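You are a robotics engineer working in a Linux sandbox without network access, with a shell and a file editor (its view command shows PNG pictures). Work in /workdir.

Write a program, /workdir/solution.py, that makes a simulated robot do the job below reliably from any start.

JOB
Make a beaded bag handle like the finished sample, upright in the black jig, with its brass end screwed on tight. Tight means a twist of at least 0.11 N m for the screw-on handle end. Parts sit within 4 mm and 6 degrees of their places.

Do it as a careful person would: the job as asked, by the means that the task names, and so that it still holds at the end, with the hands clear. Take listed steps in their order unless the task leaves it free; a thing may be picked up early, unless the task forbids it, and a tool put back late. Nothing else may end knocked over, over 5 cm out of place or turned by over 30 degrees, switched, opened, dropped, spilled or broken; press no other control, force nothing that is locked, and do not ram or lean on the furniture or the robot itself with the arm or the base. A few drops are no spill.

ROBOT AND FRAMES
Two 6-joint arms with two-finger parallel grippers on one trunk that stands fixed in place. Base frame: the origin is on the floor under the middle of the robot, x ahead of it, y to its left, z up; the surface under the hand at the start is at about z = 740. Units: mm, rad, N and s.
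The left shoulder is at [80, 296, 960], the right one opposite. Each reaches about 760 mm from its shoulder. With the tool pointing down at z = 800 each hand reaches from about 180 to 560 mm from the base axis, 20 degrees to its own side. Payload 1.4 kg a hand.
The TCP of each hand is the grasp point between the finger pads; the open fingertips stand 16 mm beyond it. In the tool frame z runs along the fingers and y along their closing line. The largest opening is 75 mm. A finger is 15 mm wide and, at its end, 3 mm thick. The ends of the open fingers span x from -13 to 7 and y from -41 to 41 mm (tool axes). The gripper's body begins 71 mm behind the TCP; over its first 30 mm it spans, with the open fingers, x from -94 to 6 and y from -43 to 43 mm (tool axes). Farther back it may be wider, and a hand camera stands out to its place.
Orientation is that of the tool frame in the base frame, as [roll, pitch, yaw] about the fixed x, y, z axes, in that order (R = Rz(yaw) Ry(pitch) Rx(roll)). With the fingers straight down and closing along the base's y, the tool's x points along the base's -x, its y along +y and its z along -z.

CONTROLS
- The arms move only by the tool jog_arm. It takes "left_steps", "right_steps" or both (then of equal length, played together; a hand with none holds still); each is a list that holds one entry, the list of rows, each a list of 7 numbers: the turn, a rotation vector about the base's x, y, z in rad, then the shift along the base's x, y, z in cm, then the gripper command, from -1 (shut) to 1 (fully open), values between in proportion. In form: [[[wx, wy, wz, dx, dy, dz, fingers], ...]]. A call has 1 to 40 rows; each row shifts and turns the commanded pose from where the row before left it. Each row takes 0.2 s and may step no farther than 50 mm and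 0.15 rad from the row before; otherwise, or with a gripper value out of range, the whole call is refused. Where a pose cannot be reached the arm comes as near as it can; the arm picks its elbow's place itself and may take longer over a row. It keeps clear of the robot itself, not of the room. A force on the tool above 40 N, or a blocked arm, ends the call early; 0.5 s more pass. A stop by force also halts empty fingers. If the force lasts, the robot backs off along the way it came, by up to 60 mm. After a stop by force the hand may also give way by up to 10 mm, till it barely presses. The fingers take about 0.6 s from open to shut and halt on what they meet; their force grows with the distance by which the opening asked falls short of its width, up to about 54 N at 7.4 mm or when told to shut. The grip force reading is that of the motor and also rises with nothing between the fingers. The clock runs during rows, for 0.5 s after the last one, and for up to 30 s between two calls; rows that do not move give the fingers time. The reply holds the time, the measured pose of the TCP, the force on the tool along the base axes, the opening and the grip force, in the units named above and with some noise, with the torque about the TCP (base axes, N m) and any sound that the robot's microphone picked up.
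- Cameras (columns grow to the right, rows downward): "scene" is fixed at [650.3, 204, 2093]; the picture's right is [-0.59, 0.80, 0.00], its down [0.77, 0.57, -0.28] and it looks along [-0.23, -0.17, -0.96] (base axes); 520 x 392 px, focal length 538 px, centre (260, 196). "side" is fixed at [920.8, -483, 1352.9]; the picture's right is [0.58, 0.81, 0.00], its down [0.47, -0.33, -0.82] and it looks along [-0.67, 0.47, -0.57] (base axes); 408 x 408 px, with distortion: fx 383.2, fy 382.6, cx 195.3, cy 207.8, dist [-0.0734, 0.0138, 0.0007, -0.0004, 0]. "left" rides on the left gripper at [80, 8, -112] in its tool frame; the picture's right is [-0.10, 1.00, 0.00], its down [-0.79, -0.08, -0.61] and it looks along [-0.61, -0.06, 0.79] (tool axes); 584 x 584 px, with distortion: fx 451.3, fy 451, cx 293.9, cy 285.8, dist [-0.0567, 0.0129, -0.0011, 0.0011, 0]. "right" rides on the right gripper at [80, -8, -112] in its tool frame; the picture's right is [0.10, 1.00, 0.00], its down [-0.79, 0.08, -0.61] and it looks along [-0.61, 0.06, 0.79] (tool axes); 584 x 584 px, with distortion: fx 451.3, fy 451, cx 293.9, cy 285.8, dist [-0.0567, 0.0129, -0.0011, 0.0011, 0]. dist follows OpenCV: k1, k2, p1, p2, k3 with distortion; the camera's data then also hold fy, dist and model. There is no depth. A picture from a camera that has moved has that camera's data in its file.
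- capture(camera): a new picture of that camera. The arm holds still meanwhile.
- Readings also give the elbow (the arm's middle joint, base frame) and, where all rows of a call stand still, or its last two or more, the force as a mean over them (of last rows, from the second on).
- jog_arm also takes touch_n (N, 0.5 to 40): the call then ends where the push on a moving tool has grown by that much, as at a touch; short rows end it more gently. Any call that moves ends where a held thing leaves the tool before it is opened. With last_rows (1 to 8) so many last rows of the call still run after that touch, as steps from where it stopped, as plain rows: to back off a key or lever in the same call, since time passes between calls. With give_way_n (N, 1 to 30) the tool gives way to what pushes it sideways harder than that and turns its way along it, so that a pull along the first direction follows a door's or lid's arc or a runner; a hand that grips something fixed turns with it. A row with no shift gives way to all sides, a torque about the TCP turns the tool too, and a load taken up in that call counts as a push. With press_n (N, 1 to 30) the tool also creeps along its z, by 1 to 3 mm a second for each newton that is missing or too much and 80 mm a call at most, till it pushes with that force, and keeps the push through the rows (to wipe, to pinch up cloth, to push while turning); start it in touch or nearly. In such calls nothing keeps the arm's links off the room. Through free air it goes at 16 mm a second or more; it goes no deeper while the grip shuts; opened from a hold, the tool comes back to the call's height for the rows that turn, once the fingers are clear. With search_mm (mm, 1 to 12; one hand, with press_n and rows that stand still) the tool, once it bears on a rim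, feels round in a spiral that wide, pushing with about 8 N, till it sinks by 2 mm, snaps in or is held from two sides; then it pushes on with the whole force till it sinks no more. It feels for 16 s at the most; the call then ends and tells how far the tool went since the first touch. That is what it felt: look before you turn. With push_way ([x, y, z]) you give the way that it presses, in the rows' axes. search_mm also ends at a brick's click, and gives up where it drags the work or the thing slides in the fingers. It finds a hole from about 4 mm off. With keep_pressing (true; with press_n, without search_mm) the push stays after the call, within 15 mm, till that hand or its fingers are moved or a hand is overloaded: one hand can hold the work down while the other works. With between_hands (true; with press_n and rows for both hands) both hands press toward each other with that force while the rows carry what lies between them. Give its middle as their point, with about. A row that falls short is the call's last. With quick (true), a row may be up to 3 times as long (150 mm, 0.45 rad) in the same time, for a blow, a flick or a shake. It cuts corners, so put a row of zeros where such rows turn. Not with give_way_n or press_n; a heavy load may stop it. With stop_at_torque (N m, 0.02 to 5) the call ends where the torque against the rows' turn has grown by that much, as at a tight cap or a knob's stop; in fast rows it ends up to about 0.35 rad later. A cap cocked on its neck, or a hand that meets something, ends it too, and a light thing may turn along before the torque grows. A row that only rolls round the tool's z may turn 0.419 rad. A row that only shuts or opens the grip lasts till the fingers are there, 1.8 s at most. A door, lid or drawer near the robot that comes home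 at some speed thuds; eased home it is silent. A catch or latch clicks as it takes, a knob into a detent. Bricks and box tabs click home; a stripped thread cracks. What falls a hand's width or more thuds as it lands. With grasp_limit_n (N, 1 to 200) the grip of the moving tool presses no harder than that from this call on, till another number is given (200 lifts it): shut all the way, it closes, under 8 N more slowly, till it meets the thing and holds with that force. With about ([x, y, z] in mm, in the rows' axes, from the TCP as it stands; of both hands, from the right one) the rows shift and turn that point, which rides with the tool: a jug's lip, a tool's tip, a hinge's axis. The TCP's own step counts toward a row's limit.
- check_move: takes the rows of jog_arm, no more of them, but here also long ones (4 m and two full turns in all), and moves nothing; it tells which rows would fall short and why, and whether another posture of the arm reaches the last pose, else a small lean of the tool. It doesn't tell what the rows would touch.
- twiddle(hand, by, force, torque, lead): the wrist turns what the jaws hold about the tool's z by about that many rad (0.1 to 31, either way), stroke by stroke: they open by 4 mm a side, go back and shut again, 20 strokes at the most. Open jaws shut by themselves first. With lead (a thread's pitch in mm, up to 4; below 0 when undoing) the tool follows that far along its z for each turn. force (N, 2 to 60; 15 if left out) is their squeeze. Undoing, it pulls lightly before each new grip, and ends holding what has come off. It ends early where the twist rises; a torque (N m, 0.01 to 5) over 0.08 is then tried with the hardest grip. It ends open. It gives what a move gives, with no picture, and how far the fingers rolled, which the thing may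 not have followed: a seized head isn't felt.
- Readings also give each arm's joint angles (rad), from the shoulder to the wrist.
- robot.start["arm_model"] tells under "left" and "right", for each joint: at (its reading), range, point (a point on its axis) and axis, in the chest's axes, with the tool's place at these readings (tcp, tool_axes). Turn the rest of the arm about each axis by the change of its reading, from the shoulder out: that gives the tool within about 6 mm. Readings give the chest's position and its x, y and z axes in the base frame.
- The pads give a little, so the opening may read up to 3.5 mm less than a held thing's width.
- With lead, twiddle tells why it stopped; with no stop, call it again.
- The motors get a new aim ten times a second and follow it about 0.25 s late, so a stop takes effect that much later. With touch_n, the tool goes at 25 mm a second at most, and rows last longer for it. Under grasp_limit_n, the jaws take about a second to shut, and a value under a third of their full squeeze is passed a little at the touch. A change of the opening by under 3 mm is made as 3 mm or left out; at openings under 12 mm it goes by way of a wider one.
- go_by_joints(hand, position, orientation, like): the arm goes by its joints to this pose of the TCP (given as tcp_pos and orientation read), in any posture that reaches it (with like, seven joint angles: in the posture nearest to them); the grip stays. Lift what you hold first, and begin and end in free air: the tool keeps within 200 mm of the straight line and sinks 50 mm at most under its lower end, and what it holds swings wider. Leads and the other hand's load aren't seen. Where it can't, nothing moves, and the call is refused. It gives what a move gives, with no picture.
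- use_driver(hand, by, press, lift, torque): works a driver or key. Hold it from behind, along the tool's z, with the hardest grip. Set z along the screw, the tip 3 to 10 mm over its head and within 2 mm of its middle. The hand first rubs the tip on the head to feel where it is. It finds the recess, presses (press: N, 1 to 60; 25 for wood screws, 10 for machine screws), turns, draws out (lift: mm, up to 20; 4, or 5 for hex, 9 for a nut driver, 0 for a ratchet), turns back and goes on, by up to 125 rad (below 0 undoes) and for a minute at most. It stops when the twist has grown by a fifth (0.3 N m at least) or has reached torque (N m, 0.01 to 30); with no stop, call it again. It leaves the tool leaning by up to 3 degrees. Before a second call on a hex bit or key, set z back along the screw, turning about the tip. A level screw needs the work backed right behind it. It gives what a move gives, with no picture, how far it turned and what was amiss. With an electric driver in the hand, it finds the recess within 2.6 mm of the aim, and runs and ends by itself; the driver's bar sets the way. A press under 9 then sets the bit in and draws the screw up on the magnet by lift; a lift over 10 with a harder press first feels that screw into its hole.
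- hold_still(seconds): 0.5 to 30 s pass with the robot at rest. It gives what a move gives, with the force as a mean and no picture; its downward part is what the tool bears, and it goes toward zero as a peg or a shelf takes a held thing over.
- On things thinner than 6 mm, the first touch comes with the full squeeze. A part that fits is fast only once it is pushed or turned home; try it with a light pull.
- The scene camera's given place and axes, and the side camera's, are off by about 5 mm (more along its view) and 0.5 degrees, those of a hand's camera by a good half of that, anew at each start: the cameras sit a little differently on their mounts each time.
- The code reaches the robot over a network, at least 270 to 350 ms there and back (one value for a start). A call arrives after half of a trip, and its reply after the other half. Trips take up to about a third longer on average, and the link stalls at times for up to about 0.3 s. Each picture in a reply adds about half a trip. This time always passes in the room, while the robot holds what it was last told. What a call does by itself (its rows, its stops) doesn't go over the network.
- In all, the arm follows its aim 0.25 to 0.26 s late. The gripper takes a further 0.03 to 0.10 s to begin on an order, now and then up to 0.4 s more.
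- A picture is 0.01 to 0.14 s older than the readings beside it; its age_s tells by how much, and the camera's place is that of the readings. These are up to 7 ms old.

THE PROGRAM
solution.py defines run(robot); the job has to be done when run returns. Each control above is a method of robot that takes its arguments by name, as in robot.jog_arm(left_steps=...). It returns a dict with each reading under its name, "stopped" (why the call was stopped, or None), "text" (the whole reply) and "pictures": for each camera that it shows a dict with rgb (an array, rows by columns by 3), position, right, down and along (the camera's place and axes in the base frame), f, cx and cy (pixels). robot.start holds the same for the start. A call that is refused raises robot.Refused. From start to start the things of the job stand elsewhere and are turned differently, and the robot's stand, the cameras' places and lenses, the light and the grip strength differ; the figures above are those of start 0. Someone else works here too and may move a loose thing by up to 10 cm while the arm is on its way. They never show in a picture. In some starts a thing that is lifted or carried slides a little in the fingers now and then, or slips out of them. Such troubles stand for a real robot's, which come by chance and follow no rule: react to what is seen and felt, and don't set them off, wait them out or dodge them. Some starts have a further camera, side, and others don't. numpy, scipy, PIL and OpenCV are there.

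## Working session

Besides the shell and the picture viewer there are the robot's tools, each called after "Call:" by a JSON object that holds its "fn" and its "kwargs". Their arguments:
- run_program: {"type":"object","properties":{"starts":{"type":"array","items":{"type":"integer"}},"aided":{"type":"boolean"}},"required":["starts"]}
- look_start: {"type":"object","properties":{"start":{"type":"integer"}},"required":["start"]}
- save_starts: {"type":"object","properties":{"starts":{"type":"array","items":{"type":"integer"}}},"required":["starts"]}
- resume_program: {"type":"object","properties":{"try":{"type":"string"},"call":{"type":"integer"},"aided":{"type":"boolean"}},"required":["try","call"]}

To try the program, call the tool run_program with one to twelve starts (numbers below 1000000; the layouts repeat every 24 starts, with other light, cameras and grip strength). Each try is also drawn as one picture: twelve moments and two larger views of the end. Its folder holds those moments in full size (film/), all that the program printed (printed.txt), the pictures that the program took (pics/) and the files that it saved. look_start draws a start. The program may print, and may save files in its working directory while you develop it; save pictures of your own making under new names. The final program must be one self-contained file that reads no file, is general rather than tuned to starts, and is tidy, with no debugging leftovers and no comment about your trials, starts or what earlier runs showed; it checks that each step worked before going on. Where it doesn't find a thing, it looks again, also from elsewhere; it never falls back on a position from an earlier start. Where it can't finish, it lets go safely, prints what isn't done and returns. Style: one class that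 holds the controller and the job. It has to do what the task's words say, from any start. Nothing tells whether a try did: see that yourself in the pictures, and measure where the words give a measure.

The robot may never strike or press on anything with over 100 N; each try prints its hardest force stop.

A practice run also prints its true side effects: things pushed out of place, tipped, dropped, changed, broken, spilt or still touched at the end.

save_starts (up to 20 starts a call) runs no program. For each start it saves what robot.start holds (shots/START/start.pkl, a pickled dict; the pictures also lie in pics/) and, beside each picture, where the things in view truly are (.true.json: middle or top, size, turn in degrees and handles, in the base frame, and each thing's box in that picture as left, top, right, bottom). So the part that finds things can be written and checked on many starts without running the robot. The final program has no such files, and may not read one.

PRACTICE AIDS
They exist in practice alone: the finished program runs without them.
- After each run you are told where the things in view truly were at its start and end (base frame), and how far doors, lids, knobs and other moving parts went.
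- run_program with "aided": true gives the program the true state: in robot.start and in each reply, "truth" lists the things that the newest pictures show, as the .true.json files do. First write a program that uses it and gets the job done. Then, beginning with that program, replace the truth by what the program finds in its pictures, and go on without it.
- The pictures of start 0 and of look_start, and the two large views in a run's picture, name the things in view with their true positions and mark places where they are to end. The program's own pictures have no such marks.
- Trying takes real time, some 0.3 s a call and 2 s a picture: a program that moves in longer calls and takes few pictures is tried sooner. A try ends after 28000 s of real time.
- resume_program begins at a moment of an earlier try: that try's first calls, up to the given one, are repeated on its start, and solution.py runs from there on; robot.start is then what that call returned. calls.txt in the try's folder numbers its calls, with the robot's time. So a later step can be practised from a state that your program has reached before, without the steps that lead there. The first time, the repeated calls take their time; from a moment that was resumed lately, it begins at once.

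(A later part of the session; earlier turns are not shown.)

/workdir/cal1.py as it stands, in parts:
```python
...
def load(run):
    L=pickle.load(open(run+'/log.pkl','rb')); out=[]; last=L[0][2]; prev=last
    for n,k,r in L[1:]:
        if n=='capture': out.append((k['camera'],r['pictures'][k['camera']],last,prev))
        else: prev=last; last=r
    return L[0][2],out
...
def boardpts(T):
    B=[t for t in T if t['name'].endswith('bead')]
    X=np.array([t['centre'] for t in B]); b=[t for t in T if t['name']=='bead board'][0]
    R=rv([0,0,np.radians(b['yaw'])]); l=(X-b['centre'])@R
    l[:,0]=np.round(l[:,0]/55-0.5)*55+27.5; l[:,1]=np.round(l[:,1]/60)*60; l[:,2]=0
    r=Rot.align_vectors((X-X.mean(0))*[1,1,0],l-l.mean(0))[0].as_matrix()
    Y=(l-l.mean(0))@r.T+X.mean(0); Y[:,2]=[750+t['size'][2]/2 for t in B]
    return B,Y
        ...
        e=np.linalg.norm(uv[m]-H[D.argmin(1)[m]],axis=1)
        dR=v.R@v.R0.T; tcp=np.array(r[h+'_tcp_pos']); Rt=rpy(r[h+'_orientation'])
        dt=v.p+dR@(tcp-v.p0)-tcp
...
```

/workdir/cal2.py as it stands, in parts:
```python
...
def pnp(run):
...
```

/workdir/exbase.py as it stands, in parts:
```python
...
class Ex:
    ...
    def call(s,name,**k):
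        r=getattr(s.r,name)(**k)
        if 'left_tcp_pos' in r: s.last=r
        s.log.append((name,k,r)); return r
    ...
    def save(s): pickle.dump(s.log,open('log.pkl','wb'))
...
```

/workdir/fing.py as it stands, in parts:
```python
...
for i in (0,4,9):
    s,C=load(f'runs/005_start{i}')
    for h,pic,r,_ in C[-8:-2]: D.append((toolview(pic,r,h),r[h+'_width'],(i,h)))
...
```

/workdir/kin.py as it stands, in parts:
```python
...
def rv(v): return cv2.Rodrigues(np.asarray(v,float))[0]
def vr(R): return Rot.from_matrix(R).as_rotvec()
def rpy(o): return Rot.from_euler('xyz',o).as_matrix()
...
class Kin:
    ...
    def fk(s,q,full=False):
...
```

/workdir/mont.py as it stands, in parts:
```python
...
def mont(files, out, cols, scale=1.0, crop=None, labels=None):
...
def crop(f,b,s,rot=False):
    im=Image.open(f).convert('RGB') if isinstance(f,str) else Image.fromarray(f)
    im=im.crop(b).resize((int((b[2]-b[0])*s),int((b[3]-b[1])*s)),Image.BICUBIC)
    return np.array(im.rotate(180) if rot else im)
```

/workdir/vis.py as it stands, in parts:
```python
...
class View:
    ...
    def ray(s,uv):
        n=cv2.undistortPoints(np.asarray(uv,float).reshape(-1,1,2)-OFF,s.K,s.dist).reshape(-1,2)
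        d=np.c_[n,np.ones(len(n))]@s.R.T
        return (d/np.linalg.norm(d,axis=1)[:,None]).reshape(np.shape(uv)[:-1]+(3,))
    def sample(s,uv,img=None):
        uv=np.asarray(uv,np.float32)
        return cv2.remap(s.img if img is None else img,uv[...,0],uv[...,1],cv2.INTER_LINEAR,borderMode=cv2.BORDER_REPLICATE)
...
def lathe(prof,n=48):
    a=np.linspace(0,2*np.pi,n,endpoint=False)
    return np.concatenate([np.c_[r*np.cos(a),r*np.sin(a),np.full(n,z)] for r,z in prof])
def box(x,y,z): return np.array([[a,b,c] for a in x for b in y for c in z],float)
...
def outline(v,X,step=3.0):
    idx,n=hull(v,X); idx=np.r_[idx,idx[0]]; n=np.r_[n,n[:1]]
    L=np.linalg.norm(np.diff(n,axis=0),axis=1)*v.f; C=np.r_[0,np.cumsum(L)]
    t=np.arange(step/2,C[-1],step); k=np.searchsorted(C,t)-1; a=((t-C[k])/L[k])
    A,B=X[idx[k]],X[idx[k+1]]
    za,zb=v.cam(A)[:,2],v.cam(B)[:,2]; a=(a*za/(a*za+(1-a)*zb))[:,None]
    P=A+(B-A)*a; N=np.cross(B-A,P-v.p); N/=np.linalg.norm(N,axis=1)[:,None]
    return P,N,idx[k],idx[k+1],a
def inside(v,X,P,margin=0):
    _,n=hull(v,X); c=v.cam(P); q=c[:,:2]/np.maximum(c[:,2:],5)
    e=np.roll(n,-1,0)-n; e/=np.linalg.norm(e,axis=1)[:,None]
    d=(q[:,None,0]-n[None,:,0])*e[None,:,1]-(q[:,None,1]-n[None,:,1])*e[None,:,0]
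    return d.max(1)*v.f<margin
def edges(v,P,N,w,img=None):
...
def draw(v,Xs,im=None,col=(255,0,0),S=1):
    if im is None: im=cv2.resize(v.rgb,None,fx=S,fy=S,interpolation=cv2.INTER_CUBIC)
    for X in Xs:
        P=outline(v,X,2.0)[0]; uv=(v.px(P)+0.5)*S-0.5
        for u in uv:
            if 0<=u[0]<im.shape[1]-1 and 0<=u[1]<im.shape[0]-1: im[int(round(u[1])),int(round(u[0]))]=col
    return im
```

Call:
{"fn": "run_program", "kwargs": {"starts": [0,4]}}

```text
start 0: the program ran to its end; ended at 205 s after 148 calls; force stops 0; side effects: none; picture: runs/007_start0/film.png
truly, at the start (base frame, mm): handle rod middle [501.0, -250.0, 766.0], turned -158.0 degrees; small round bead middle [406.0, 242.0, 759.0], turned -75.0 degrees; drum bead middle [320.0, 334.0, 757.0], turned -75.0 degrees; round bead middle [478.0, 204.0, 760.0], turned -75.0 degrees; barrel bead middle [362.0, 174.0, 760.0], turned -75.0 degrees; large round bead middle [450.0, 311.0, 763.0], turned -75.0 degrees; barrel bead middle [378.0, 349.0, 760.0], turned -75.0 degrees; round bead middle [334.0, 281.0, 760.0], turned -75.0 degrees; drum bead middle [420.0, 189.0, 757.0], turned -75.0 degrees; small round bead middle [436.0, 364.0, 759.0], turned -75.0 degrees; screw-on handle end middle [587.0, -98.0, 759.0], turned -88.0 degrees; disc bead middle [348.0, 227.0, 755.0], turned -75.0 degrees; bicone bead middle [392.0, 296.0, 760.0], turned -75.0 degrees; bead board middle [399.0, 269.0, 748.0], turned -75.0 degrees; rod rest middle [497.0, -243.0, 755.0], turned -68.0 degrees
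truly, at the end (base frame, mm): handle rod middle [501.0, -250.0, 766.0], turned -158.0 degrees; small round bead middle [406.0, 242.0, 759.0], turned -75.0 degrees; drum bead middle [320.0, 334.0, 757.0], turned -75.0 degrees; round bead middle [478.0, 204.0, 760.0], turned -75.0 degrees; barrel bead middle [362.0, 174.0, 760.0], turned -75.0 degrees; large round bead middle [450.0, 311.0, 763.0], turned -75.0 degrees; barrel bead middle [378.0, 349.0, 760.0], turned -75.0 degrees; round bead middle [334.0, 281.0, 760.0], turned -75.0 degrees; drum bead middle [420.0, 189.0, 757.0], turned -75.0 degrees; small round bead middle [436.0, 364.0, 759.0], turned -75.0 degrees; screw-on handle end middle [587.0, -98.0, 759.0], turned -88.0 degrees; sample handle middle [810.0, -130.0, 874.0], turned -90.0 degrees; rod rest middle [497.0, -243.0, 755.0], turned -68.0 degrees; disc bead middle [348.0, 227.0, 755.0], turned -75.0 degrees; bead board middle [399.0, 269.0, 748.0], turned -75.0 degrees; bicone bead middle [392.0, 296.0, 760.0], turned -75.0 degrees

start 4: the program ran to its end; ended at 206 s after 148 calls; force stops 0; side effects: none; picture: runs/007_start4/film.png
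truly, at the start (base frame, mm): handle rod middle [490.0, -231.0, 766.0], turned -160.0 degrees; small round bead middle [498.0, 196.0, 759.0], turned -78.0 degrees; drum bead middle [416.0, 291.0, 757.0], turned -78.0 degrees; round bead middle [568.0, 155.0, 760.0], turned -78.0 degrees; barrel bead middle [451.0, 130.0, 760.0], turned -78.0 degrees; large round bead middle [545.0, 263.0, 763.0], turned -78.0 degrees; barrel bead middle [474.0, 304.0, 760.0], turned -78.0 degrees; round bead middle [427.0, 237.0, 760.0], turned -78.0 degrees; drum bead middle [509.0, 143.0, 757.0], turned -78.0 degrees; small round bead middle [533.0, 317.0, 759.0], turned -78.0 degrees; screw-on handle end middle [497.0, -87.0, 759.0], turned -104.0 degrees; rod rest middle [487.0, -225.0, 755.0], turned -70.0 degrees; disc bead middle [439.0, 184.0, 755.0], turned -78.0 degrees; bicone bead middle [486.0, 250.0, 760.0], turned -78.0 degrees; bead board middle [492.0, 223.0, 748.0], turned -78.0 degrees
truly, at the end (base frame, mm): handle rod middle [490.0, -231.0, 766.0], turned -160.0 degrees; small round bead middle [498.0, 196.0, 759.0], turned -78.0 degrees; drum bead middle [416.0, 291.0, 757.0], turned -78.0 degrees; round bead middle [568.0, 155.0, 760.0], turned -78.0 degrees; barrel bead middle [451.0, 130.0, 760.0], turned -78.0 degrees; large round bead middle [545.0, 263.0, 763.0], turned -78.0 degrees; barrel bead middle [474.0, 304.0, 760.0], turned -78.0 degrees; round bead middle [427.0, 237.0, 760.0], turned -78.0 degrees; drum bead middle [509.0, 143.0, 757.0], turned -78.0 degrees; small round bead middle [533.0, 317.0, 759.0], turned -78.0 degrees; screw-on handle end middle [497.0, -87.0, 759.0], turned -104.0 degrees; sample handle middle [810.0, -130.0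, 874.0], turned -90.0 degrees; disc bead middle [439.0, 184.0, 755.0], turned -78.0 degrees; rod rest middle [487.0, -225.0, 755.0], turned -70.0 degrees; bead board middle [492.0, 223.0, 748.0], turned -78.0 degrees; bicone bead middle [486.0, 250.0, 760.0], turned -78.0 degrees
```

```bash
cd /workdir; cat runs/007*/dbg.txt
```

```text
left go [ 550.    0. 1015.] err [-0.4  3.8  0.5] [-0.26  0.25  0.65] F [-1.6, 0.2, -0.9] w 75.0 None [] 3.3
down2
   r  -1.3  -1.0  -1.2  -1.2  -0.7  -1.1  -0.5  -0.8  -0.2  -0.8  -0.8  -1.1  -0.5  -1.0  -0.5
   t   2.5   2.8   1.7   1.8   1.6   1.2   1.3   1.5   2.0   1.9   1.7   1.1   1.0   1.3   1.6
   z   0.6   1.0  -2.1  -2.9  -1.4  -3.7  -3.0  -3.8  -3.4  -3.7  -3.0  -3.7  -2.6  -2.7  -2.9
still
   r  -0.5  -0.6  -0.6  -0.6  -0.6
   t   1.6   1.5   1.5   1.5   1.5
   z  -2.9  -2.9  -2.9  -2.9  -2.9
up2
   r  -0.7  -0.1  -0.9  -0.5  -0.8  -0.5  -0.7  -0.7  -1.0  -0.4  -1.0  -1.1  -0.7  -1.0  -0.8
   t   1.4   1.2   1.3   1.4   1.4   1.3   1.3   1.3   1.1   1.5   1.5   1.2   1.1   0.8   1.3
   z  -3.8  -2.3  -3.0  -2.0  -3.1  -0.7  -2.0  -0.4  -1.0   0.9   0.5   1.2   1.1   0.6   0.2
down1 settle0
   r  -0.8  -1.3  -1.1  -1.2  -0.9  -1.0  -1.1  -1.1  -0.8  -1.1  -0.8  -1.5  -1.0  -0.5  -1.4  -1.0  -0.5  -1.1  -0.6  -1.1
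   t   1.1   0.8   2.0   1.2   1.2   1.6   1.3   1.3   0.9   1.0   1.4   0.9   2.3   1.3   1.0   1.3   1.0   1.2   1.8   1.8
   z   0.9   1.1  -1.4  -0.1  -0.3  -2.4  -1.1  -2.9  -2.3  -3.0  -2.4  -4.2  -3.0  -3.3  -3.2  -2.0  -2.2  -3.4  -2.0  -3.8
t+.5
   r  -1.1  -1.0  -1.1  -1.1  -1.1  -1.1  -1.1  -1.2  -1.0  -0.9  -0.9  -1.0
   t   0.4   0.0   0.4  -0.1  -0.0   0.1  -0.4  -0.5   0.0  -0.4  -0.8   0.2
   z  -3.7  -3.7  -3.7  -3.6  -3.6  -3.5  -3.5  -3.4  -3.4  -3.4  -3.3  -3.4
t-.5
   r  -1.0  -0.7  -0.2  -0.2  -0.2  -0.2  -0.2  -0.8  -0.8  -0.8  -0.9  -0.9  -0.8  -0.8  -0.8  -0.8  -0.9  -1.5
   t   0.7   0.4   0.7   1.1   0.9   1.3   1.8   1.3   1.6   2.0   1.4   1.9   1.1   1.6   1.0   1.5   2.0   1.2
   z  -3.3  -2.3  -1.4  -1.4  -1.7  -1.9  -1.9  -3.1  -2.6  -2.6  -2.6  -2.6  -2.4  -2.3  -2.5  -2.5  -2.5  -3.1
r+.5
   r  -1.9  -1.4  -1.9  -2.2  -2.7  -1.2  -1.7  -1.3  -0.8  -1.2  -1.7  -1.4
   t   1.3   1.2   1.2   0.9   0.9   0.9   0.9   0.9   0.3   0.2   0.2   0.4
   z  -3.1  -0.5  -0.8  -0.2  -0.1   1.7   1.8   1.5   1.4   1.5   1.5   1.4
r-.5
   r  -0.9  -0.7  -0.1  -0.4  -0.9  -0.4  -0.5  -0.0  -0.5  -0.1  -0.8  -0.4  -0.0  -1.0  -0.4  -1.0  -0.5  -1.6
   t   0.3   0.1   0.0   0.6   0.5   0.5   0.5   0.5   0.7   0.7   0.5   0.6   0.6   0.3   0.3   0.8   0.8   0.4
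   z   1.4   0.2   0.1  -1.3  -2.6  -2.6  -3.7  -3.7  -3.7  -3.7  -4.2  -4.0  -4.0  -4.7  -4.6  -4.1  -4.1  -4.8
repeat [[-1.05 -1.03 -1.05 -1.44 -1.12 -0.93 -0.79 -1.19]
 [ 1.94  1.71  1.94  1.82  2.25  2.71  2.67  3.14]
 [ 1.6  -2.1  -2.6  -3.3  -1.7  -0.5  -1.6  -2.7 ]]
dither [[-1.24 -0.82 -0.84 -1.15 -1.34 -0.6  -1.22 -0.5 ]
 [ 2.06  1.95  1.59  1.53  1.65  1.39  1.83  1.22]
 [-2.6  -1.1  -3.4  -0.9  -1.1   1.2  -2.4   1.7 ]]
left go [ 550.    0. 1015.] err [-1.   0.8  1.6] [-0.4   0.33 -0.08] F [-2.1, 1.1, -0.8] w 74.9 None [] 4.9
down2
   r  -0.1  -0.5  -0.8   0.0  -0.6   0.2  -0.0  -1.1  -0.3  -0.2  -0.0  -0.3  -0.5  -0.2  -0.4
   t   0.0   0.4   0.5   0.1  -0.0   0.7   0.4   0.9   1.0   0.8   0.8   0.9   1.9   0.8   1.4
   z   3.9   1.6  -0.4  -0.5  -0.9  -0.1  -1.6  -3.5  -2.6  -2.7  -1.7  -2.1  -3.0  -2.4  -2.9
still
   r  -0.4  -0.4  -0.4  -0.4  -0.4
   t   1.4   1.4   1.4   1.4   1.4
   z  -2.9  -2.9  -2.9  -2.9  -2.9
up2
   r  -0.4   0.7   0.6   0.3  -0.0   0.7   0.4   0.1   0.2   0.5   0.4   0.3  -0.1   0.3   0.3
   t   1.9   0.9   0.9   0.5   1.0   0.8   1.4   0.8   1.0   1.3   1.1   0.8   1.1   0.9   0.8
   z  -4.3  -2.7  -1.2  -1.3  -0.6   0.5   1.9   0.0   1.9   1.7   1.7   2.5   2.3   2.6   2.8
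down1 settle0
   r   0.3   0.2   0.5   0.2   0.4   0.1   0.3   0.3   0.7   0.7   0.5   0.7   1.5   0.9   0.9   0.7   0.1   0.2   0.2   0.6
   t   0.7   0.6   1.0   1.5   1.1  -0.0   1.0   0.7   1.0   0.9   1.6   1.2   2.3   1.0   1.0   1.4   0.9   1.2   0.7   0.9
   z   3.9   3.7   4.2   2.4   2.0   1.0   2.2   1.0   1.6  -0.2  -1.0  -0.6   0.2  -1.7  -0.9  -1.5  -1.9  -2.3  -2.4  -1.5
t+.5
   r   0.6   0.7   0.7   0.7   0.6   0.7   0.7   0.6   0.7   0.7   0.8   0.5
   t   0.4   0.8   0.3  -0.2  -0.3  -0.4  -0.9   0.2  -0.0  -0.4  -0.7   0.9
   z  -1.5  -1.5  -1.5  -1.6  -1.6  -1.6  -1.6  -1.8  -1.8  -1.8  -1.7  -1.7
t-.5
   r   0.6   0.7   0.7   0.7   0.7   0.7   0.7   0.7   0.7   0.6   0.6   0.7   0.6   0.7   0.6   0.7   0.7   0.7
   t   1.1   1.5   2.0   2.5   1.4   1.9   1.9   2.4   2.8   3.0   3.5   1.9   2.4   2.4   2.8   2.6   2.8   2.4
   z  -1.6  -1.6  -1.6  -1.6  -1.4  -1.4  -1.4  -1.4  -1.4  -1.4  -1.4  -1.2  -1.1  -1.0  -1.7  -1.6  -1.5  -1.2
r+.5
   r   0.8   0.3  -0.2   0.1  -0.4  -0.9  -0.4  -0.9  -0.2  -0.0   0.0  -0.5
   t   1.8   1.7   1.7   1.5   1.1   1.1   1.3   1.3   1.3   1.0   1.4   1.0
   z   0.8   0.7   0.7   1.7   1.7   1.7   2.3   2.3   2.4   2.4   3.5   3.5
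r-.5
   r  -0.0   0.5   0.8   0.5   1.0   0.9   1.0   1.5   1.1   0.9   0.6   1.0   0.2   0.7   1.2   0.9   1.4   0.6
   t   1.0   1.0   0.8   1.1   1.2   1.7   1.3   1.3   0.7   1.1   0.5   1.1   1.3   1.3   1.3   1.0   1.0   1.1
   z   3.5   3.4   2.0  -0.1  -0.3  -0.8  -2.5  -2.5  -2.7  -2.7  -2.9  -3.0  -2.2  -2.2  -2.2  -2.7  -2.7  -3.0
repeat [[-0.74  0.1  -0.19 -0.07  1.03  0.15 -0.22 -0.07]
 [ 2.59  2.74  2.45  2.64  2.95  2.66  2.9   3.81]
 [-0.3   0.3  -0.1  -0.9   0.5  -1.8  -1.3  -0.5 ]]
dither [[ 0.79 -0.5  -0.26 -0.04  0.1   0.1   0.38  0.34]
 [ 2.57  2.38  2.76  2.2   1.58  2.74  1.51  1.96]
 [-0.8   1.6  -2.4   0.2  -0.5   2.7   0.7   1.5 ]]
```

```bash
cd /workdir
cat >> vis.py <<'E'
FV=np.array([[4.74,0,16],[-5.61,0,16],[5.34,2.63,16.25],[-6,3,16],[7.49,0,-8],[5.49,7.41,-11.15],[-18.32,0,2.13],[-27,6,-8],[15.22,.37,-48.06],[5.74,23.58,-50.49],[-54.67,2.42,-38.85],[-60.93,23.49,-48.51]])
def fingers(w): return [(FV[k]+[0,w/2,0])*[1,sg,1] for sg in (1,-1) for k in (slice(0,8),slice(4,12))]
def rbox(hx,hy,z0,z1,r,top=True):
    a=np.linspace(0,np.pi/2,5); pts=[]
    for sx in (1,-1):
        for sy in (1,-1):
            for e in a:
                for b in a:
                    x=sx*(hx-r+r*np.cos(e)*np.cos(b)); y=sy*(hy-r+r*np.cos(e)*np.sin(b))
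                    pts.append([x,y,z1-r+r*np.sin(e)]); pts.append([x,y,z0+r-r*np.sin(e)])
    return np.array(pts)
def shift_search(v,P,N,rad,blur=1.5,cap=0.03):
    g=cv2.GaussianBlur(v.img,(0,0),blur); gx=cv2.Sobel(g,-1,1,0)/8; gy=cv2.Sobel(g,-1,0,1)/8
    T=[np.pad(a.sum(2),rad+1) for a in (gx*gx,gx*gy,gy*gy)]
    uv=v.px(P); n=v.px(P+N*0.5)-uv; n/=np.linalg.norm(n,axis=1)[:,None]; S=np.zeros((2*rad+1,)*2)
    for (u,w),(a,b) in zip(np.round(uv).astype(int),n):
        if 0<=u<v.w and 0<=w<v.h:
            sl=np.s_[w+1:w+2*rad+2,u+1:u+2*rad+2]
            S+=np.minimum(np.sqrt(np.maximum((a*a-b*b)*(T[0][sl]-T[2][sl])+4*a*b*T[1][sl],0)),cap)
    j,i=np.unravel_index(S.argmax(),S.shape); return np.array([i-rad,j-rad])
E
cat > jig.py <<'E'
from cal1 import *
names='px py pt pr bx by bz sx sy sr sz'.split()
g0=np.array([40,60,10,2.5,22,33,36,28,48,4.5,10.3])
def model(g):
    px,py,pt,pr,bx,by,bz,sx,sy,sr,sz=g
    M=[rbox(px,py,0,pt,pr),box((-bx,bx),(-by,by),(pt,bz))]
    M+=[lathe([(sr,sz)],24)+[a*sx,b*sy,0] for a in (1,-1) for b in (1,-1)]
    return [m+[550,0,740] for m in M]
D=[]
for i in (0,4,9):
    s,C=load(f'runs/005_start{i}')
    for h,pic,r,_ in C[16:40]:
        v=View(pic); v.tcp=np.array(r[h+'_tcp_pos']); Rt=rpy(r[h+'_orientation']); v.F=[(f@Rt.T+v.tcp-v.p)@v.R for f in fingers(75)]; v.key=(i,h); D.append(v)
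def contour(v,M):
    out=[]
    for a,X in enumerate(M):
        P,N,ia,ib,t=outline(v,X,4.0 if a<2 else 2.0); m=np.ones(len(P),bool)
        for f in v.F: m&=~inside(v,f@v.R.T+v.p,P,14)
        if a!=1: m&=~inside(v,M[1],P,2)
        out.append((P,N,ia,ib,t,m))
    return out
g=g0.copy(); M=model(g)
for v in D:
    c=contour(v,M)[:2]; P=np.concatenate([x[0][x[5]] for x in c]); N=np.concatenate([x[1][x[5]] for x in c])
    sh=shift_search(v,P,N,50,3.0); c0=v.px([550,0,750.]); a,b=v.ray(c0),v.ray(c0+sh); w=np.cross(b,a); v.R=rv(w)@v.R
    v.c=np.zeros(6)
for w in (14,12,10,8,6,5,4,3,3,2,2,2):
    M=model(g); dM=[[(b-a)/0.01 for a,b in zip(M,model(g+0.01*e))] for e in np.eye(len(g))]; n=len(g)
    Hs=np.diag(1/np.array([3,0.01,3,1,3,3,3,3,3,1,3.])**2); gs=-Hs@(g-g0); keep=[]; allr=[]
    for v in D:
        H=np.zeros((n+6,n+6)); b=np.zeros(n+6)
        for a,(P,N,ia,ib,t,m) in enumerate(contour(v,M)):
            if a>1 and w>6: continue
            s,mm,q=edges(v,P,N,w if a<2 else min(w,3)); m&=q>0.012; wt=m/(1+(s/(0.2*w))**2)**2
            Jm=np.c_[np.array([((d[a][ia]*(1-t)+d[a][ib]*t)*N).sum(1) for d in dM]).T,-N,-np.radians(np.cross(P-v.p,N))]/mm[:,None]
            H+=Jm.T@(Jm*wt[:,None]); b+=Jm.T@(wt*s); allr.append(s[m])
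        H[n:,n:]+=np.diag([.01]*3+[.1]*3); Hi=np.linalg.inv(H[n:,n:])
        Hs+=H[:n,:n]-H[:n,n:]@Hi@H[n:,:n]; gs+=b[:n]-H[:n,n:]@Hi@b[n:]; keep.append((Hi,H[n:,:n],b[n:]))
    dg=np.linalg.solve(Hs,gs)*(w<12); g+=dg
    for v,(Hi,Hc,b) in zip(D,keep):
        d=Hi@(b-Hc@dg); v.p=v.p+d[:3]; v.R=rv(np.radians(d[3:]))@v.R
    print(w,round(np.median(np.abs(np.concatenate(allr))),2),dict(zip(names,np.round(g,2).tolist())))
for k in sorted(set(v.key for v in D)):
    A=np.array([v.p0 for v in D if v.key==k]);B=np.array([v.p for v in D if v.key==k]); print(k,'scale',np.linalg.norm(B-B.mean(0))/np.linalg.norm(A-A.mean(0)))
pickle.dump([(v.p,v.R) for v in D],open('jigcams.pkl','wb'))
M=model(g); ims=[]
for v in D[::9]:
    im=draw(v,M,S=2); c=(v.px([550,0,760.])*2).astype(int); ims.append(crop(im,(c[0]-250,c[1]-200,c[0]+250,c[1]+200),1))
mont(ims,'v/a.png',4)
E
python3 jig.py
```

```text
14 1.93 {'px': 40.0, 'py': 60.0, 'pt': 10.0, 'pr': 2.5, 'bx': 22.0, 'by': 33.0, 'bz': 36.0, 'sx': 28.0, 'sy': 48.0, 'sr': 4.5, 'sz': 10.3}
12 0.59 {'px': 40.0, 'py': 60.0, 'pt': 10.0, 'pr': 2.5, 'bx': 22.0, 'by': 33.0, 'bz': 36.0, 'sx': 28.0, 'sy': 48.0, 'sr': 4.5, 'sz': 10.3}
10 0.32 {'px': 40.09, 'py': 60.0, 'pt': 10.2, 'pr': 2.81, 'bx': 21.97, 'by': 32.3, 'bz': 36.21, 'sx': 28.0, 'sy': 48.0, 'sr': 4.5, 'sz': 10.3}
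8 0.18 {'px': 40.07, 'py': 60.0, 'pt': 10.25, 'pr': 2.94, 'bx': 21.96, 'by': 32.08, 'bz': 36.21, 'sx': 28.0, 'sy': 48.0, 'sr': 4.5, 'sz': 10.3}
6 0.21 {'px': 40.06, 'py': 60.0, 'pt': 10.26, 'pr': 2.96, 'bx': 21.96, 'by': 32.04, 'bz': 36.19, 'sx': 28.38, 'sy': 48.43, 'sr': 4.14, 'sz': 10.32}
5 0.21 {'px': 40.05, 'py': 60.0, 'pt': 10.26, 'pr': 2.95, 'bx': 21.96, 'by': 32.03, 'bz': 36.19, 'sx': 28.68, 'sy': 48.8, 'sr': 3.9, 'sz': 10.36}
4 0.2 {'px': 40.03, 'py': 60.0, 'pt': 10.26, 'pr': 2.93, 'bx': 21.96, 'by': 32.03, 'bz': 36.18, 'sx': 28.89, 'sy': 49.04, 'sr': 3.77, 'sz': 10.4}
3 0.19 {'px': 40.02, 'py': 60.0, 'pt': 10.25, 'pr': 2.93, 'bx': 21.96, 'by': 32.02, 'bz': 36.18, 'sx': 29.02, 'sy': 49.19, 'sr': 3.72, 'sz': 10.43}
3 0.18 {'px': 40.02, 'py': 60.0, 'pt': 10.25, 'pr': 2.93, 'bx': 21.96, 'by': 32.02, 'bz': 36.18, 'sx': 29.14, 'sy': 49.32, 'sr': 3.69, 'sz': 10.47}
2 0.17 {'px': 40.01, 'py': 60.0, 'pt': 10.25, 'pr': 2.95, 'bx': 21.95, 'by': 32.01, 'bz': 36.17, 'sx': 29.19, 'sy': 49.37, 'sr': 3.67, 'sz': 10.48}
2 0.17 {'px': 40.01, 'py': 60.0, 'pt': 10.26, 'pr': 2.96, 'bx': 21.95, 'by': 32.01, 'bz': 36.17, 'sx': 29.23, 'sy': 49.42, 'sr': 3.66, 'sz': 10.49}
2 0.17 {'px': 40.01, 'py': 60.0, 'pt': 10.25, 'pr': 2.97, 'bx': 21.95, 'by': 32.01, 'bz': 36.16, 'sx': 29.29, 'sy': 49.46, 'sr': 3.65, 'sz': 10.51}
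(0, 'left') scale 0.9924249722055494
(0, 'right') scale 1.0156270595488732
(4, 'left') scale 1.0031248977108804
(4, 'right') scale 1.002440414472331
(9, 'left') scale 0.967015864145324
(9, 'right') scale 1.01740165345611
```

View /workdir/v/a.png

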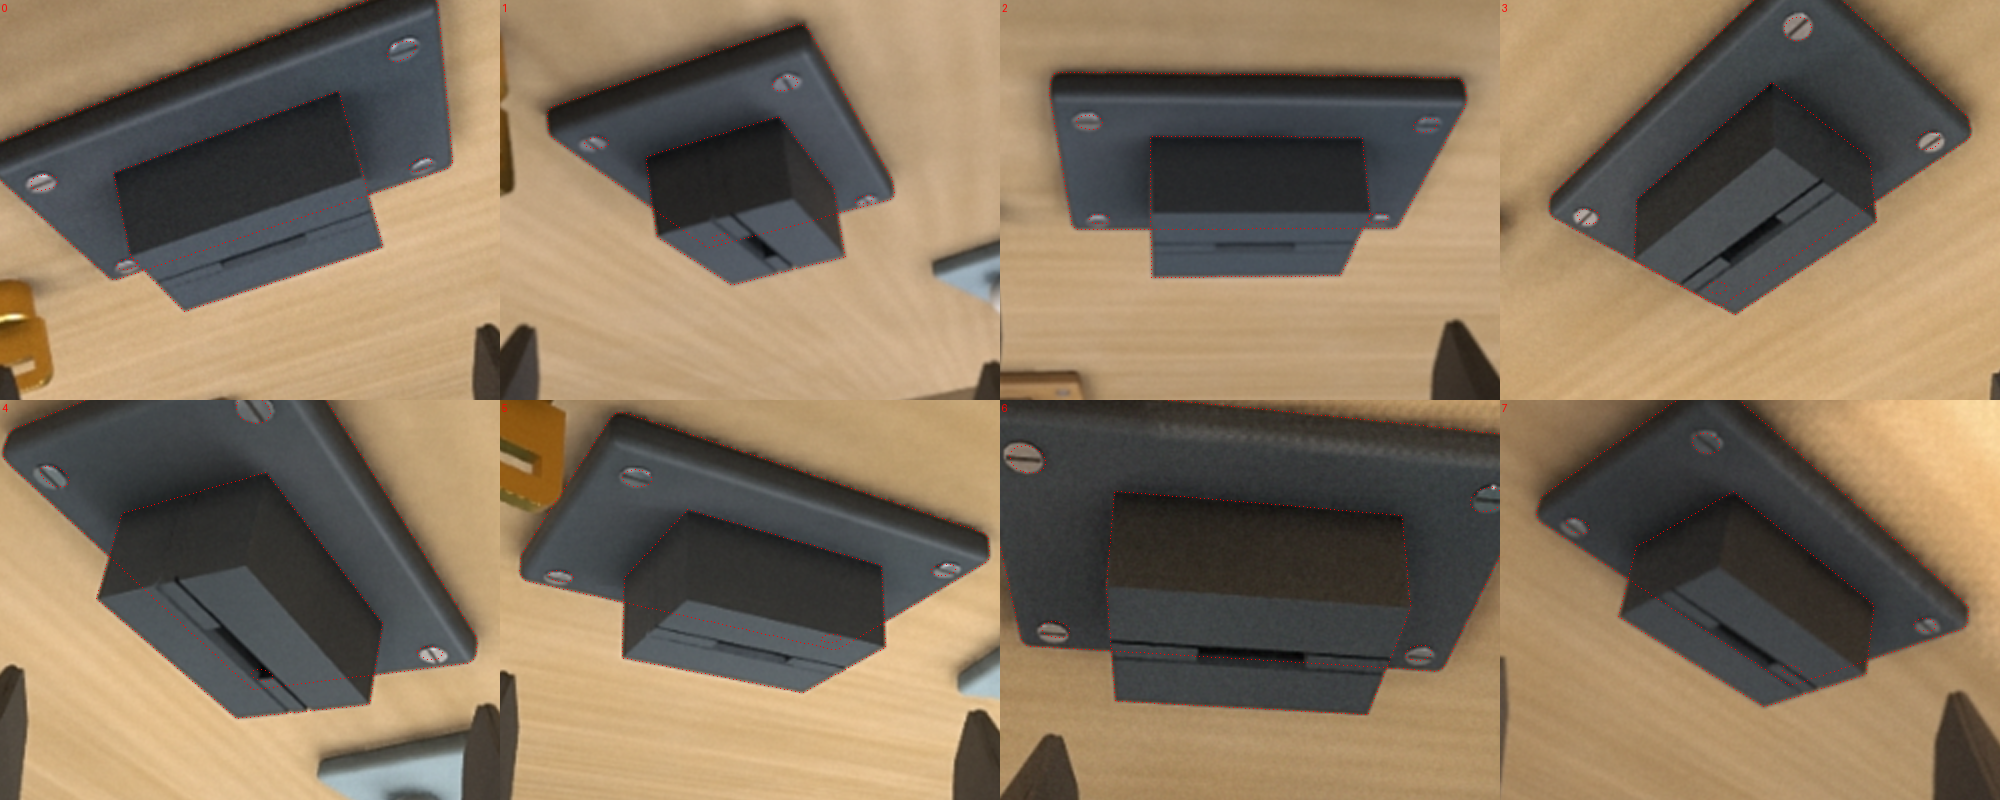

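```bash
cd /workdir; sed -i 's/^g0=.*/g0=np.array([40,60,10,3,22,32,36,30,50,4,10.6])/' jig.py; python3 jig.py | sed -n 12p; cat > t.py <<'E'
from cal1 import *
from scipy.optimize import least_squares
cams=pickle.load(open('jigcams.pkl','rb')); D=[]
for i in (0,4,9):
    s,C=load(f'runs/005_start{i}')
    for h,pic,r,prev in C[16:40]:
        v=View(pic); v.p,v.R=cams[len(D)]; v.key=(i,h); v.r=r; v.prev=prev; v.K_=Kin(s['arm_model'][h]); D.append(v)
ims=[]
el=np.array([(v.p-[550,0,776])/np.linalg.norm(v.p-[550,0,776]) for v in D])
for k in np.argsort(-el[:,2])[:4]:
    v=D[k]; X,Y=np.meshgrid(np.arange(-8,8,.05),np.arange(-20,20,.05),indexing='ij')
    o=(255*(v.sample(v.px(np.stack([X+550,Y,X*0+776],-1)),v.rgb)/255.)**0.5*1.5).clip(0,255).astype('uint8'); o[::40,::4]=(255,0,0); o[::4,::40]=(255,0,0); ims.append(o); print(el[k])
mont(ims,'v/a.png',2)
mount={(0,'left'):[-4.51,-0.22,-0.21,0.06,-0.01,-0.1],(0,'right'):[3.19,2.26,-0.99,-0.22,0.05,0.21],(4,'left'):[2.05,-0.72,3.,0.12,0.11,-0.25],(4,'right'):[0.76,0.13,-2.05,0.,-0.19,0.27],(9,'left'):[-0.71,1.41,-1.51,-0.26,-0.21,0.26],(9,'right'):[5.66,-0.64,-1.59,-0.05,0.07,0.18]}
for key in mount:
  if key[1]=='right':
    h=key[1]; V=[v for v in D if v.key==key]; c=np.array(mount[key])
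    for mode in (0,1,2):
        def f(x):
            res=[]
            for v in V:
                q=np.array(v.r[h+'_joint angles'])[J]; p,R,P,A=v.K_.fk(q,True); dq=x[:6].copy()
                com=p-R[:,2]*130-R[:,0]*44
                if mode>=1: dq+=x[6:12]*np.einsum('ij,ij->i',A,np.cross(com-P,[0,0,-1]))/300
                if mode>=2: dq+=x[12:18]*np.sign(q-np.array(v.prev[h+'_joint angles'])[J])
                p2,R2=v.K_.fk(q+np.radians(dq)); dR=R2@R.T
                cp=p2+dR@(v.p0-p+R@c[:3]); cR=dR@rv(R@np.radians(c[3:]))@v.R0
                tj=np.array([550,0,760.]); e=(tj-cp)@cR-(tj-v.p)@v.R
                res.append(np.r_[e,np.degrees(vr(cR.T@v.R))*3])
            return np.r_[np.concatenate(res)/0.5,x[:6]/3,x[6:]/1]
        o=least_squares(f,np.zeros(18)); x=o.x; r=o.fun[:-18].reshape(-1,6)*0.5/[1,1,1,3,3,3]
        print(key,mode,'rms',np.sqrt((r**2).mean(0)),'off',x[:6],'sag',x[6:12],'back',x[12:])
E
python3 t.py
```

```text
2 0.13 {'px': 40.01, 'py': 60.0, 'pt': 10.25, 'pr': 3.03, 'bx': 21.94, 'by': 31.99, 'bz': 36.15, 'sx': 30.14, 'sy': 50.18, 'sr': 4.06, 'sz': 11.14}
[-0.56  0.29  0.78]
[-0.33  0.55  0.77]
[-0.24  0.63  0.74]
[-0.56 -0.39  0.73]
(0, 'right') 0 rms [0.79 1.56 1.57 0.97 0.68 1.21] off [-1.14  0.96 -0.82  1.98 -1.31  0.7 ] sag [0. 0. 0. 0. 0. 0.] back [0. 0. 0. 0. 0. 0.]
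(0, 'right') 1 rms [0.87 1.45 1.53 0.96 0.66 1.19] off [-1.12  0.54 -1.77  1.68 -1.28  0.73] sag [0.   0.35 0.65 3.93 0.3  0.  ] back [0. 0. 0. 0. 0. 0.]
(0, 'right') 2 rms [1.   1.52 1.37 0.93 0.68 1.18] off [-1.13  0.05 -1.37  1.81 -1.3   0.72] sag [ 0.    0.68  0.18  3.19 -1.19  0.  ] back [ 0.03 -0.04  0.   -0.08 -0.05  0.03]
(4, 'right') 0 rms [1.05 0.79 1.1  0.22 0.1  0.18] off [-0.03  0.76 -0.97  1.93  0.44 -4.45] sag [0. 0. 0. 0. 0. 0.] back [0. 0. 0. 0. 0. 0.]
(4, 'right') 1 rms [0.76 0.59 0.87 0.21 0.12 0.13] off [-0.04  1.13 -1.17  1.72  0.42 -4.46] sag [ 0.   -0.16 -0.08  2.52 -1.99 -0.  ] back [0. 0. 0. 0. 0. 0.]
(4, 'right') 2 rms [0.61 0.64 0.78 0.21 0.12 0.13] off [-0.05  1.19 -0.99  1.83  0.4  -4.46] sag [-0.   -0.19 -0.31  1.99 -0.94 -0.  ] back [-0.04  0.04  0.07 -0.    0.04 -0.08]
(9, 'right') 0 rms [1.3  1.04 1.28 0.21 0.23 0.2 ] off [-0.04  1.89 -3.1   4.87  2.39  2.94] sag [0. 0. 0. 0. 0. 0.] back [0. 0. 0. 0. 0. 0.]
(9, 'right') 1 rms [1.01 0.48 1.08 0.26 0.22 0.15] off [-0.08  3.37 -2.39  4.68  2.38  2.89] sag [ 0.   -0.95 -0.86  1.35 -3.33 -0.  ] back [0. 0. 0. 0. 0. 0.]
(9, 'right') 2 rms [0.73 0.5  0.9  0.25 0.19 0.15] off [-0.07  2.62 -2.32  4.71  2.35  2.9 ] sag [ 0.   -0.45 -0.92  1.16 -2.49 -0.  ] back [-0.09 -0.03  0.04 -0.05 -0.04 -0.14]
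```

View /workdir/v/a.png

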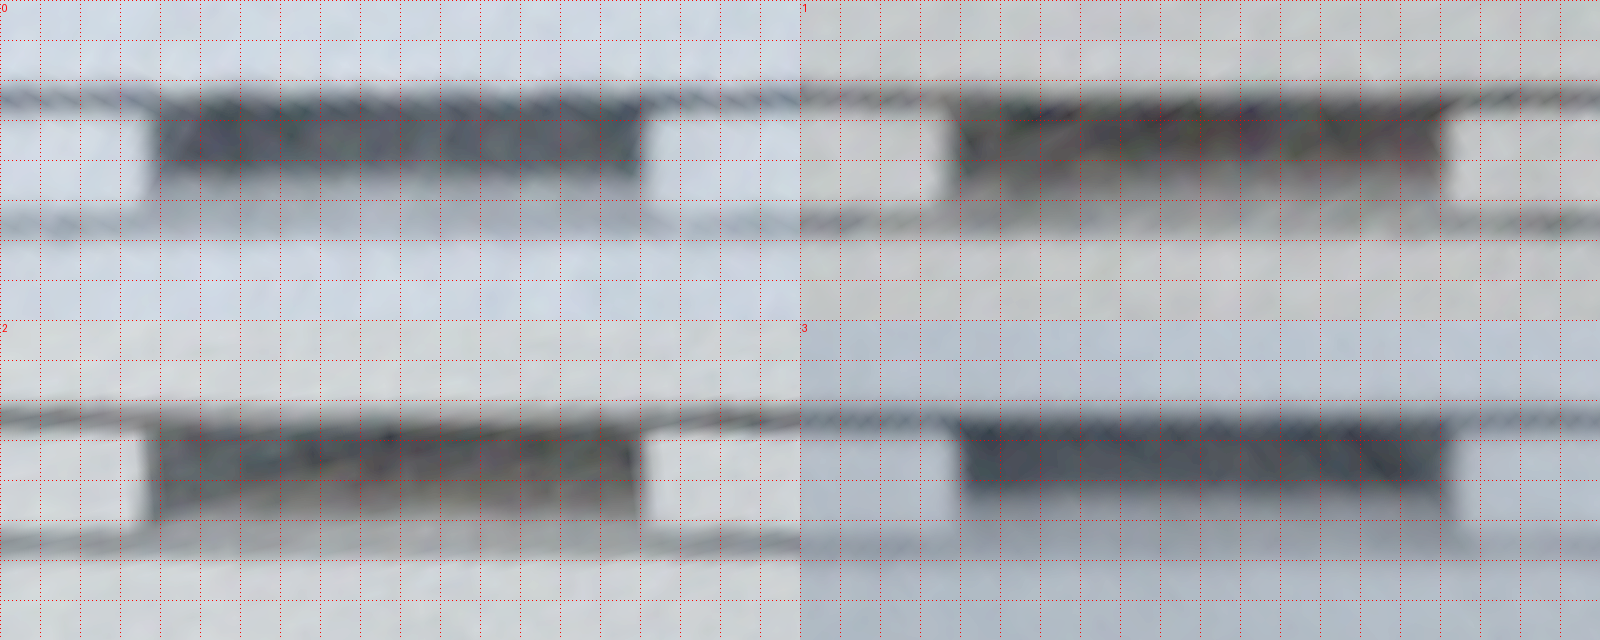

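```bash
cd /workdir; cat > t.py <<'E'
from cal1 import *
cams=pickle.load(open('jigcams.pkl','rb')); D=[]
for i in (0,4,9):
    s,C=load(f'runs/005_start{i}')
    for h,pic,r,prev in C[16:40]:
        v=View(pic); v.p,v.R=cams[len(D)]; v.key=(i,h); v.T=s['truth']; v.tcp=np.array(r[h+'_tcp_pos']); D.append(v)
ims=[]
def plane(v,c,hw,z0,z1,res=0.1,yaw=None):
    d=c-v.p; d[2]=0; d/=np.linalg.norm(d); u=np.array([d[1],-d[0],0]) if yaw is None else np.array([np.cos(yaw),np.sin(yaw),0])
    U,Z=np.meshgrid(np.arange(-hw,hw,res),np.arange(z1,z0,-res)); X=c*[1,1,0]+U[...,None]*u+Z[...,None]*[0,0,1]
    o=v.sample(v.px(X),v.rgb).copy(); k=int(round(5/res)); o[::k,::4]=(255,0,0); o[::4,::k]=(255,0,0); return o
L=[]
for v in D:
    t=[t for t in v.T if 'screw' in t['name']][0]; c=np.array(t['centre']); uv=v.px(c)
    if 30<uv[0]<554 and 30<uv[1]<220: L.append((np.linalg.norm(c-v.p),v,c,t))
L.sort(key=lambda a:a[0])
for d,v,c,t in L[:5]: ims.append(plane(v,c,20,735,785,yaw=np.radians(t['yaw']))); print(round(d),v.key,(v.p-c)/d,t['yaw'])
mont(ims,'v/a.png',5)
s,C=load('runs/004_start0'); v=View(C[8][1]); print(v.p,C[8][0])
o=crop(v.rgb,(280,70,350,430),5,1); o=np.rot90(o).copy(); Image.fromarray(o).save('v/b.png')
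E
python3 t.py
```

```text
147 (4, 'right') [-0.24 -0.85  0.46] -104.0
161 (4, 'right') [-0.79  0.13  0.6 ] -104.0
188 (0, 'right') [-0.49 -0.6   0.64] -88.0
195 (0, 'right') [-0.52 -0.41  0.75] -88.0
196 (4, 'right') [-0.14 -0.92  0.38] -104.0
[ 502.  -158.7  887.4] right
```

View /workdir/v/a.png

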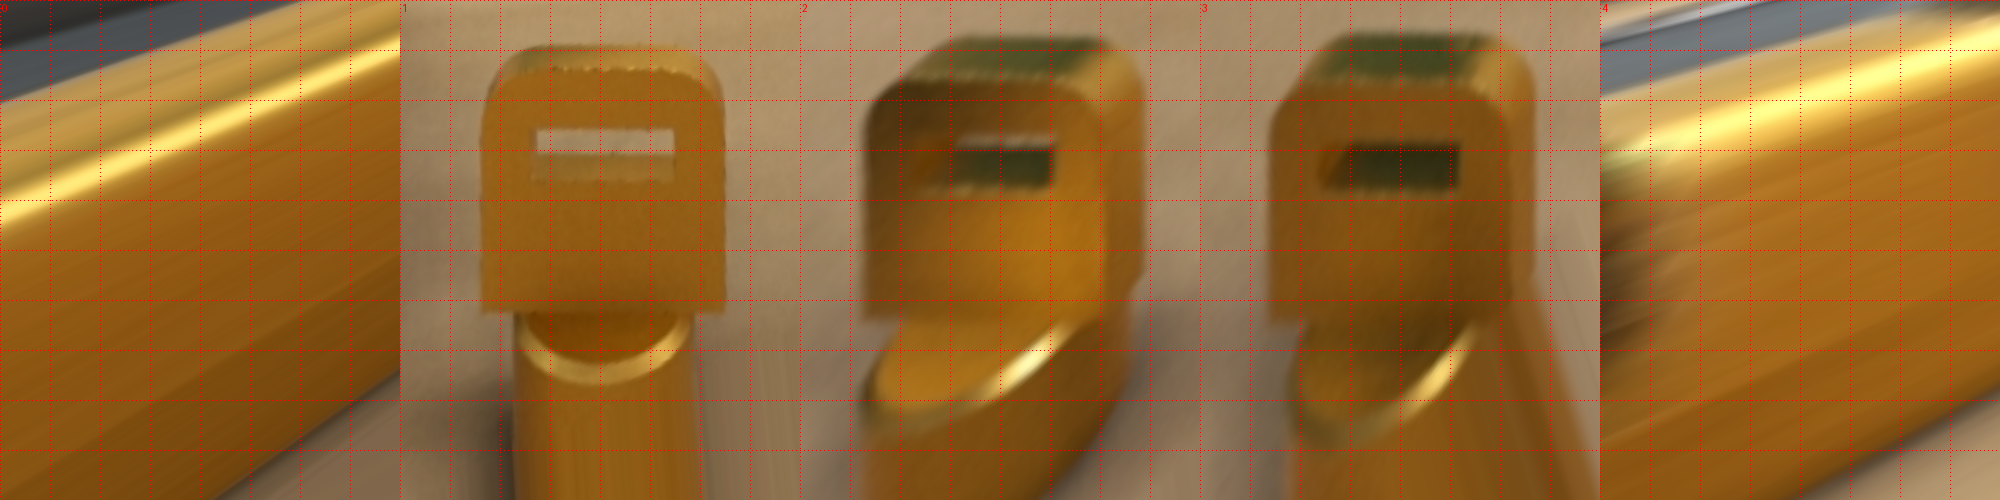

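View /workdir/v/b.png

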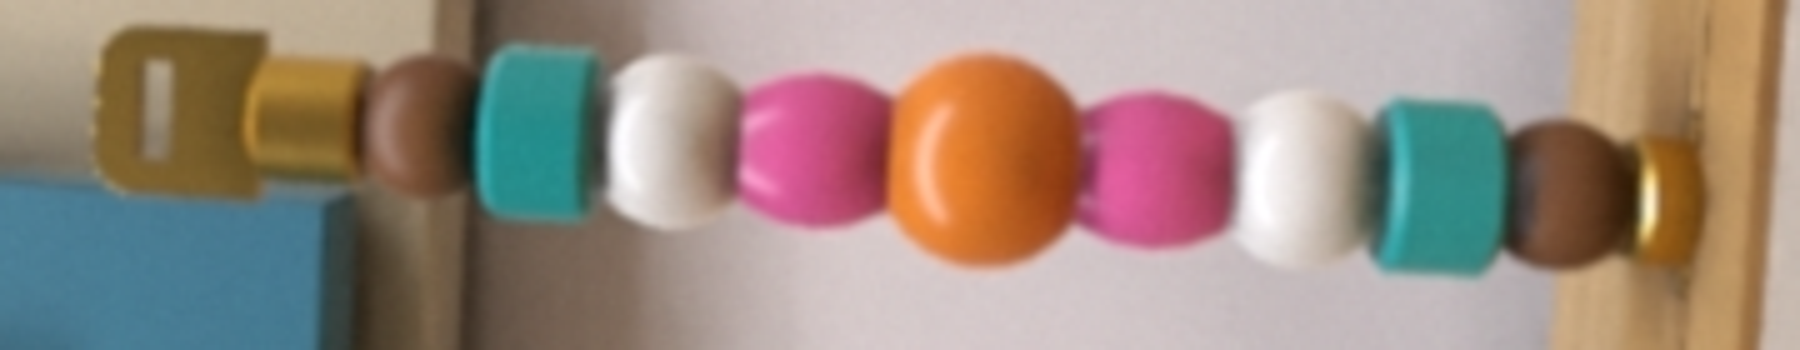

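```bash
cd /workdir; cat > beadfit.py <<'E'
import sys; sys.argv=sys.argv[:1]
from cal2 import *
kinds={'small round bead':[10.3,5,9,2],'round bead':[12,6.5,10,2],'large round bead':[15,8,12.5,2],'barrel bead':[11,7,10,2],'drum bead':[12,10.5,7.5,6],'disc bead':[14,12.5,5,3.5],'bicone bead':[13,7,10,1]}
def model(k,g):
    R,re,h,e=g
    if 'round' in k or 'barrel' in k:
        t=np.linspace(-1,1,13); return lathe(list(zip(np.sqrt(R*R-(R*R-re*re)*np.abs(t)**e),t*h)))
    return lathe([(re,-h),(R,-e),(R,e),(re,h)])
D=[]
for run in ('runs/005_start0','runs/005_start4'):
    s,O=pnp(run); B,Y=boardpts(s['truth'])
    for v,X,U,r,prev in O:
        Rt=rpy(r['left_orientation']); F=[((f@Rt.T+r['left_tcp_pos']-v.p0)@v.R0)@v.R.T+v.p for f in fingers(75)]
        for b,y in zip(B,Y): D.append((b['name'],v,y,F))
for k,g0 in kinds.items():
    g=np.array(list(g0)+[0.],float)
    for w in (4,3,2,2,2):
        M=model(k,g[:4]); dM=[(model(k,g[:4]+0.01*e)-M)/0.01 for e in np.eye(4)]+[M*0+[0,0,1]]; H=np.diag([1,1,3,1,1.]); b=-H@(g-np.r_[g0,0]); R=[]
        for n,v,y,F in D:
            if n!=k: continue
            P,N,ia,ib,t=outline(v,M+y+[0,0,g[4]],2.0); m=np.ones(len(P),bool)
            for f in F: m&=~inside(v,f,P,16)
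            s,mm,q=edges(v,P,N,w); m&=q>0.03; wt=m/(1+(s/(0.25*w))**2)**2
            Jm=np.array([((d[ia]*(1-t)+d[ib]*t)*N).sum(1) for d in dM]).T/mm[:,None]; H+=Jm.T@(Jm*wt[:,None]); b+=Jm.T@(wt*s); R.append(s[m])
        g+=np.linalg.solve(H,b)
    print(k,g,np.median(np.abs(np.concatenate(R))))
E
python3 beadfit.py
```

```text
small round bead [10.14  5.14  8.81  1.97 -0.04] 0.13933585584163666
round bead [12.02  6.6  10.09  2.02 -0.09] 0.13861873000860214
large round bead [14.41  8.07 12.78  1.97 -0.4 ] 0.3464720845222473
barrel bead [10.95  8.03  9.97  1.54 -0.11] 0.41104327887296677
drum bead [11.76 10.54  7.4   6.1  -0.41] 0.2512185871601105
disc bead [13.95 12.14  4.78  2.91 -0.11] 0.2412412390112877
bicone bead [12.76  6.89 10.02  0.67 -0.32] 0.3741685748100281
```

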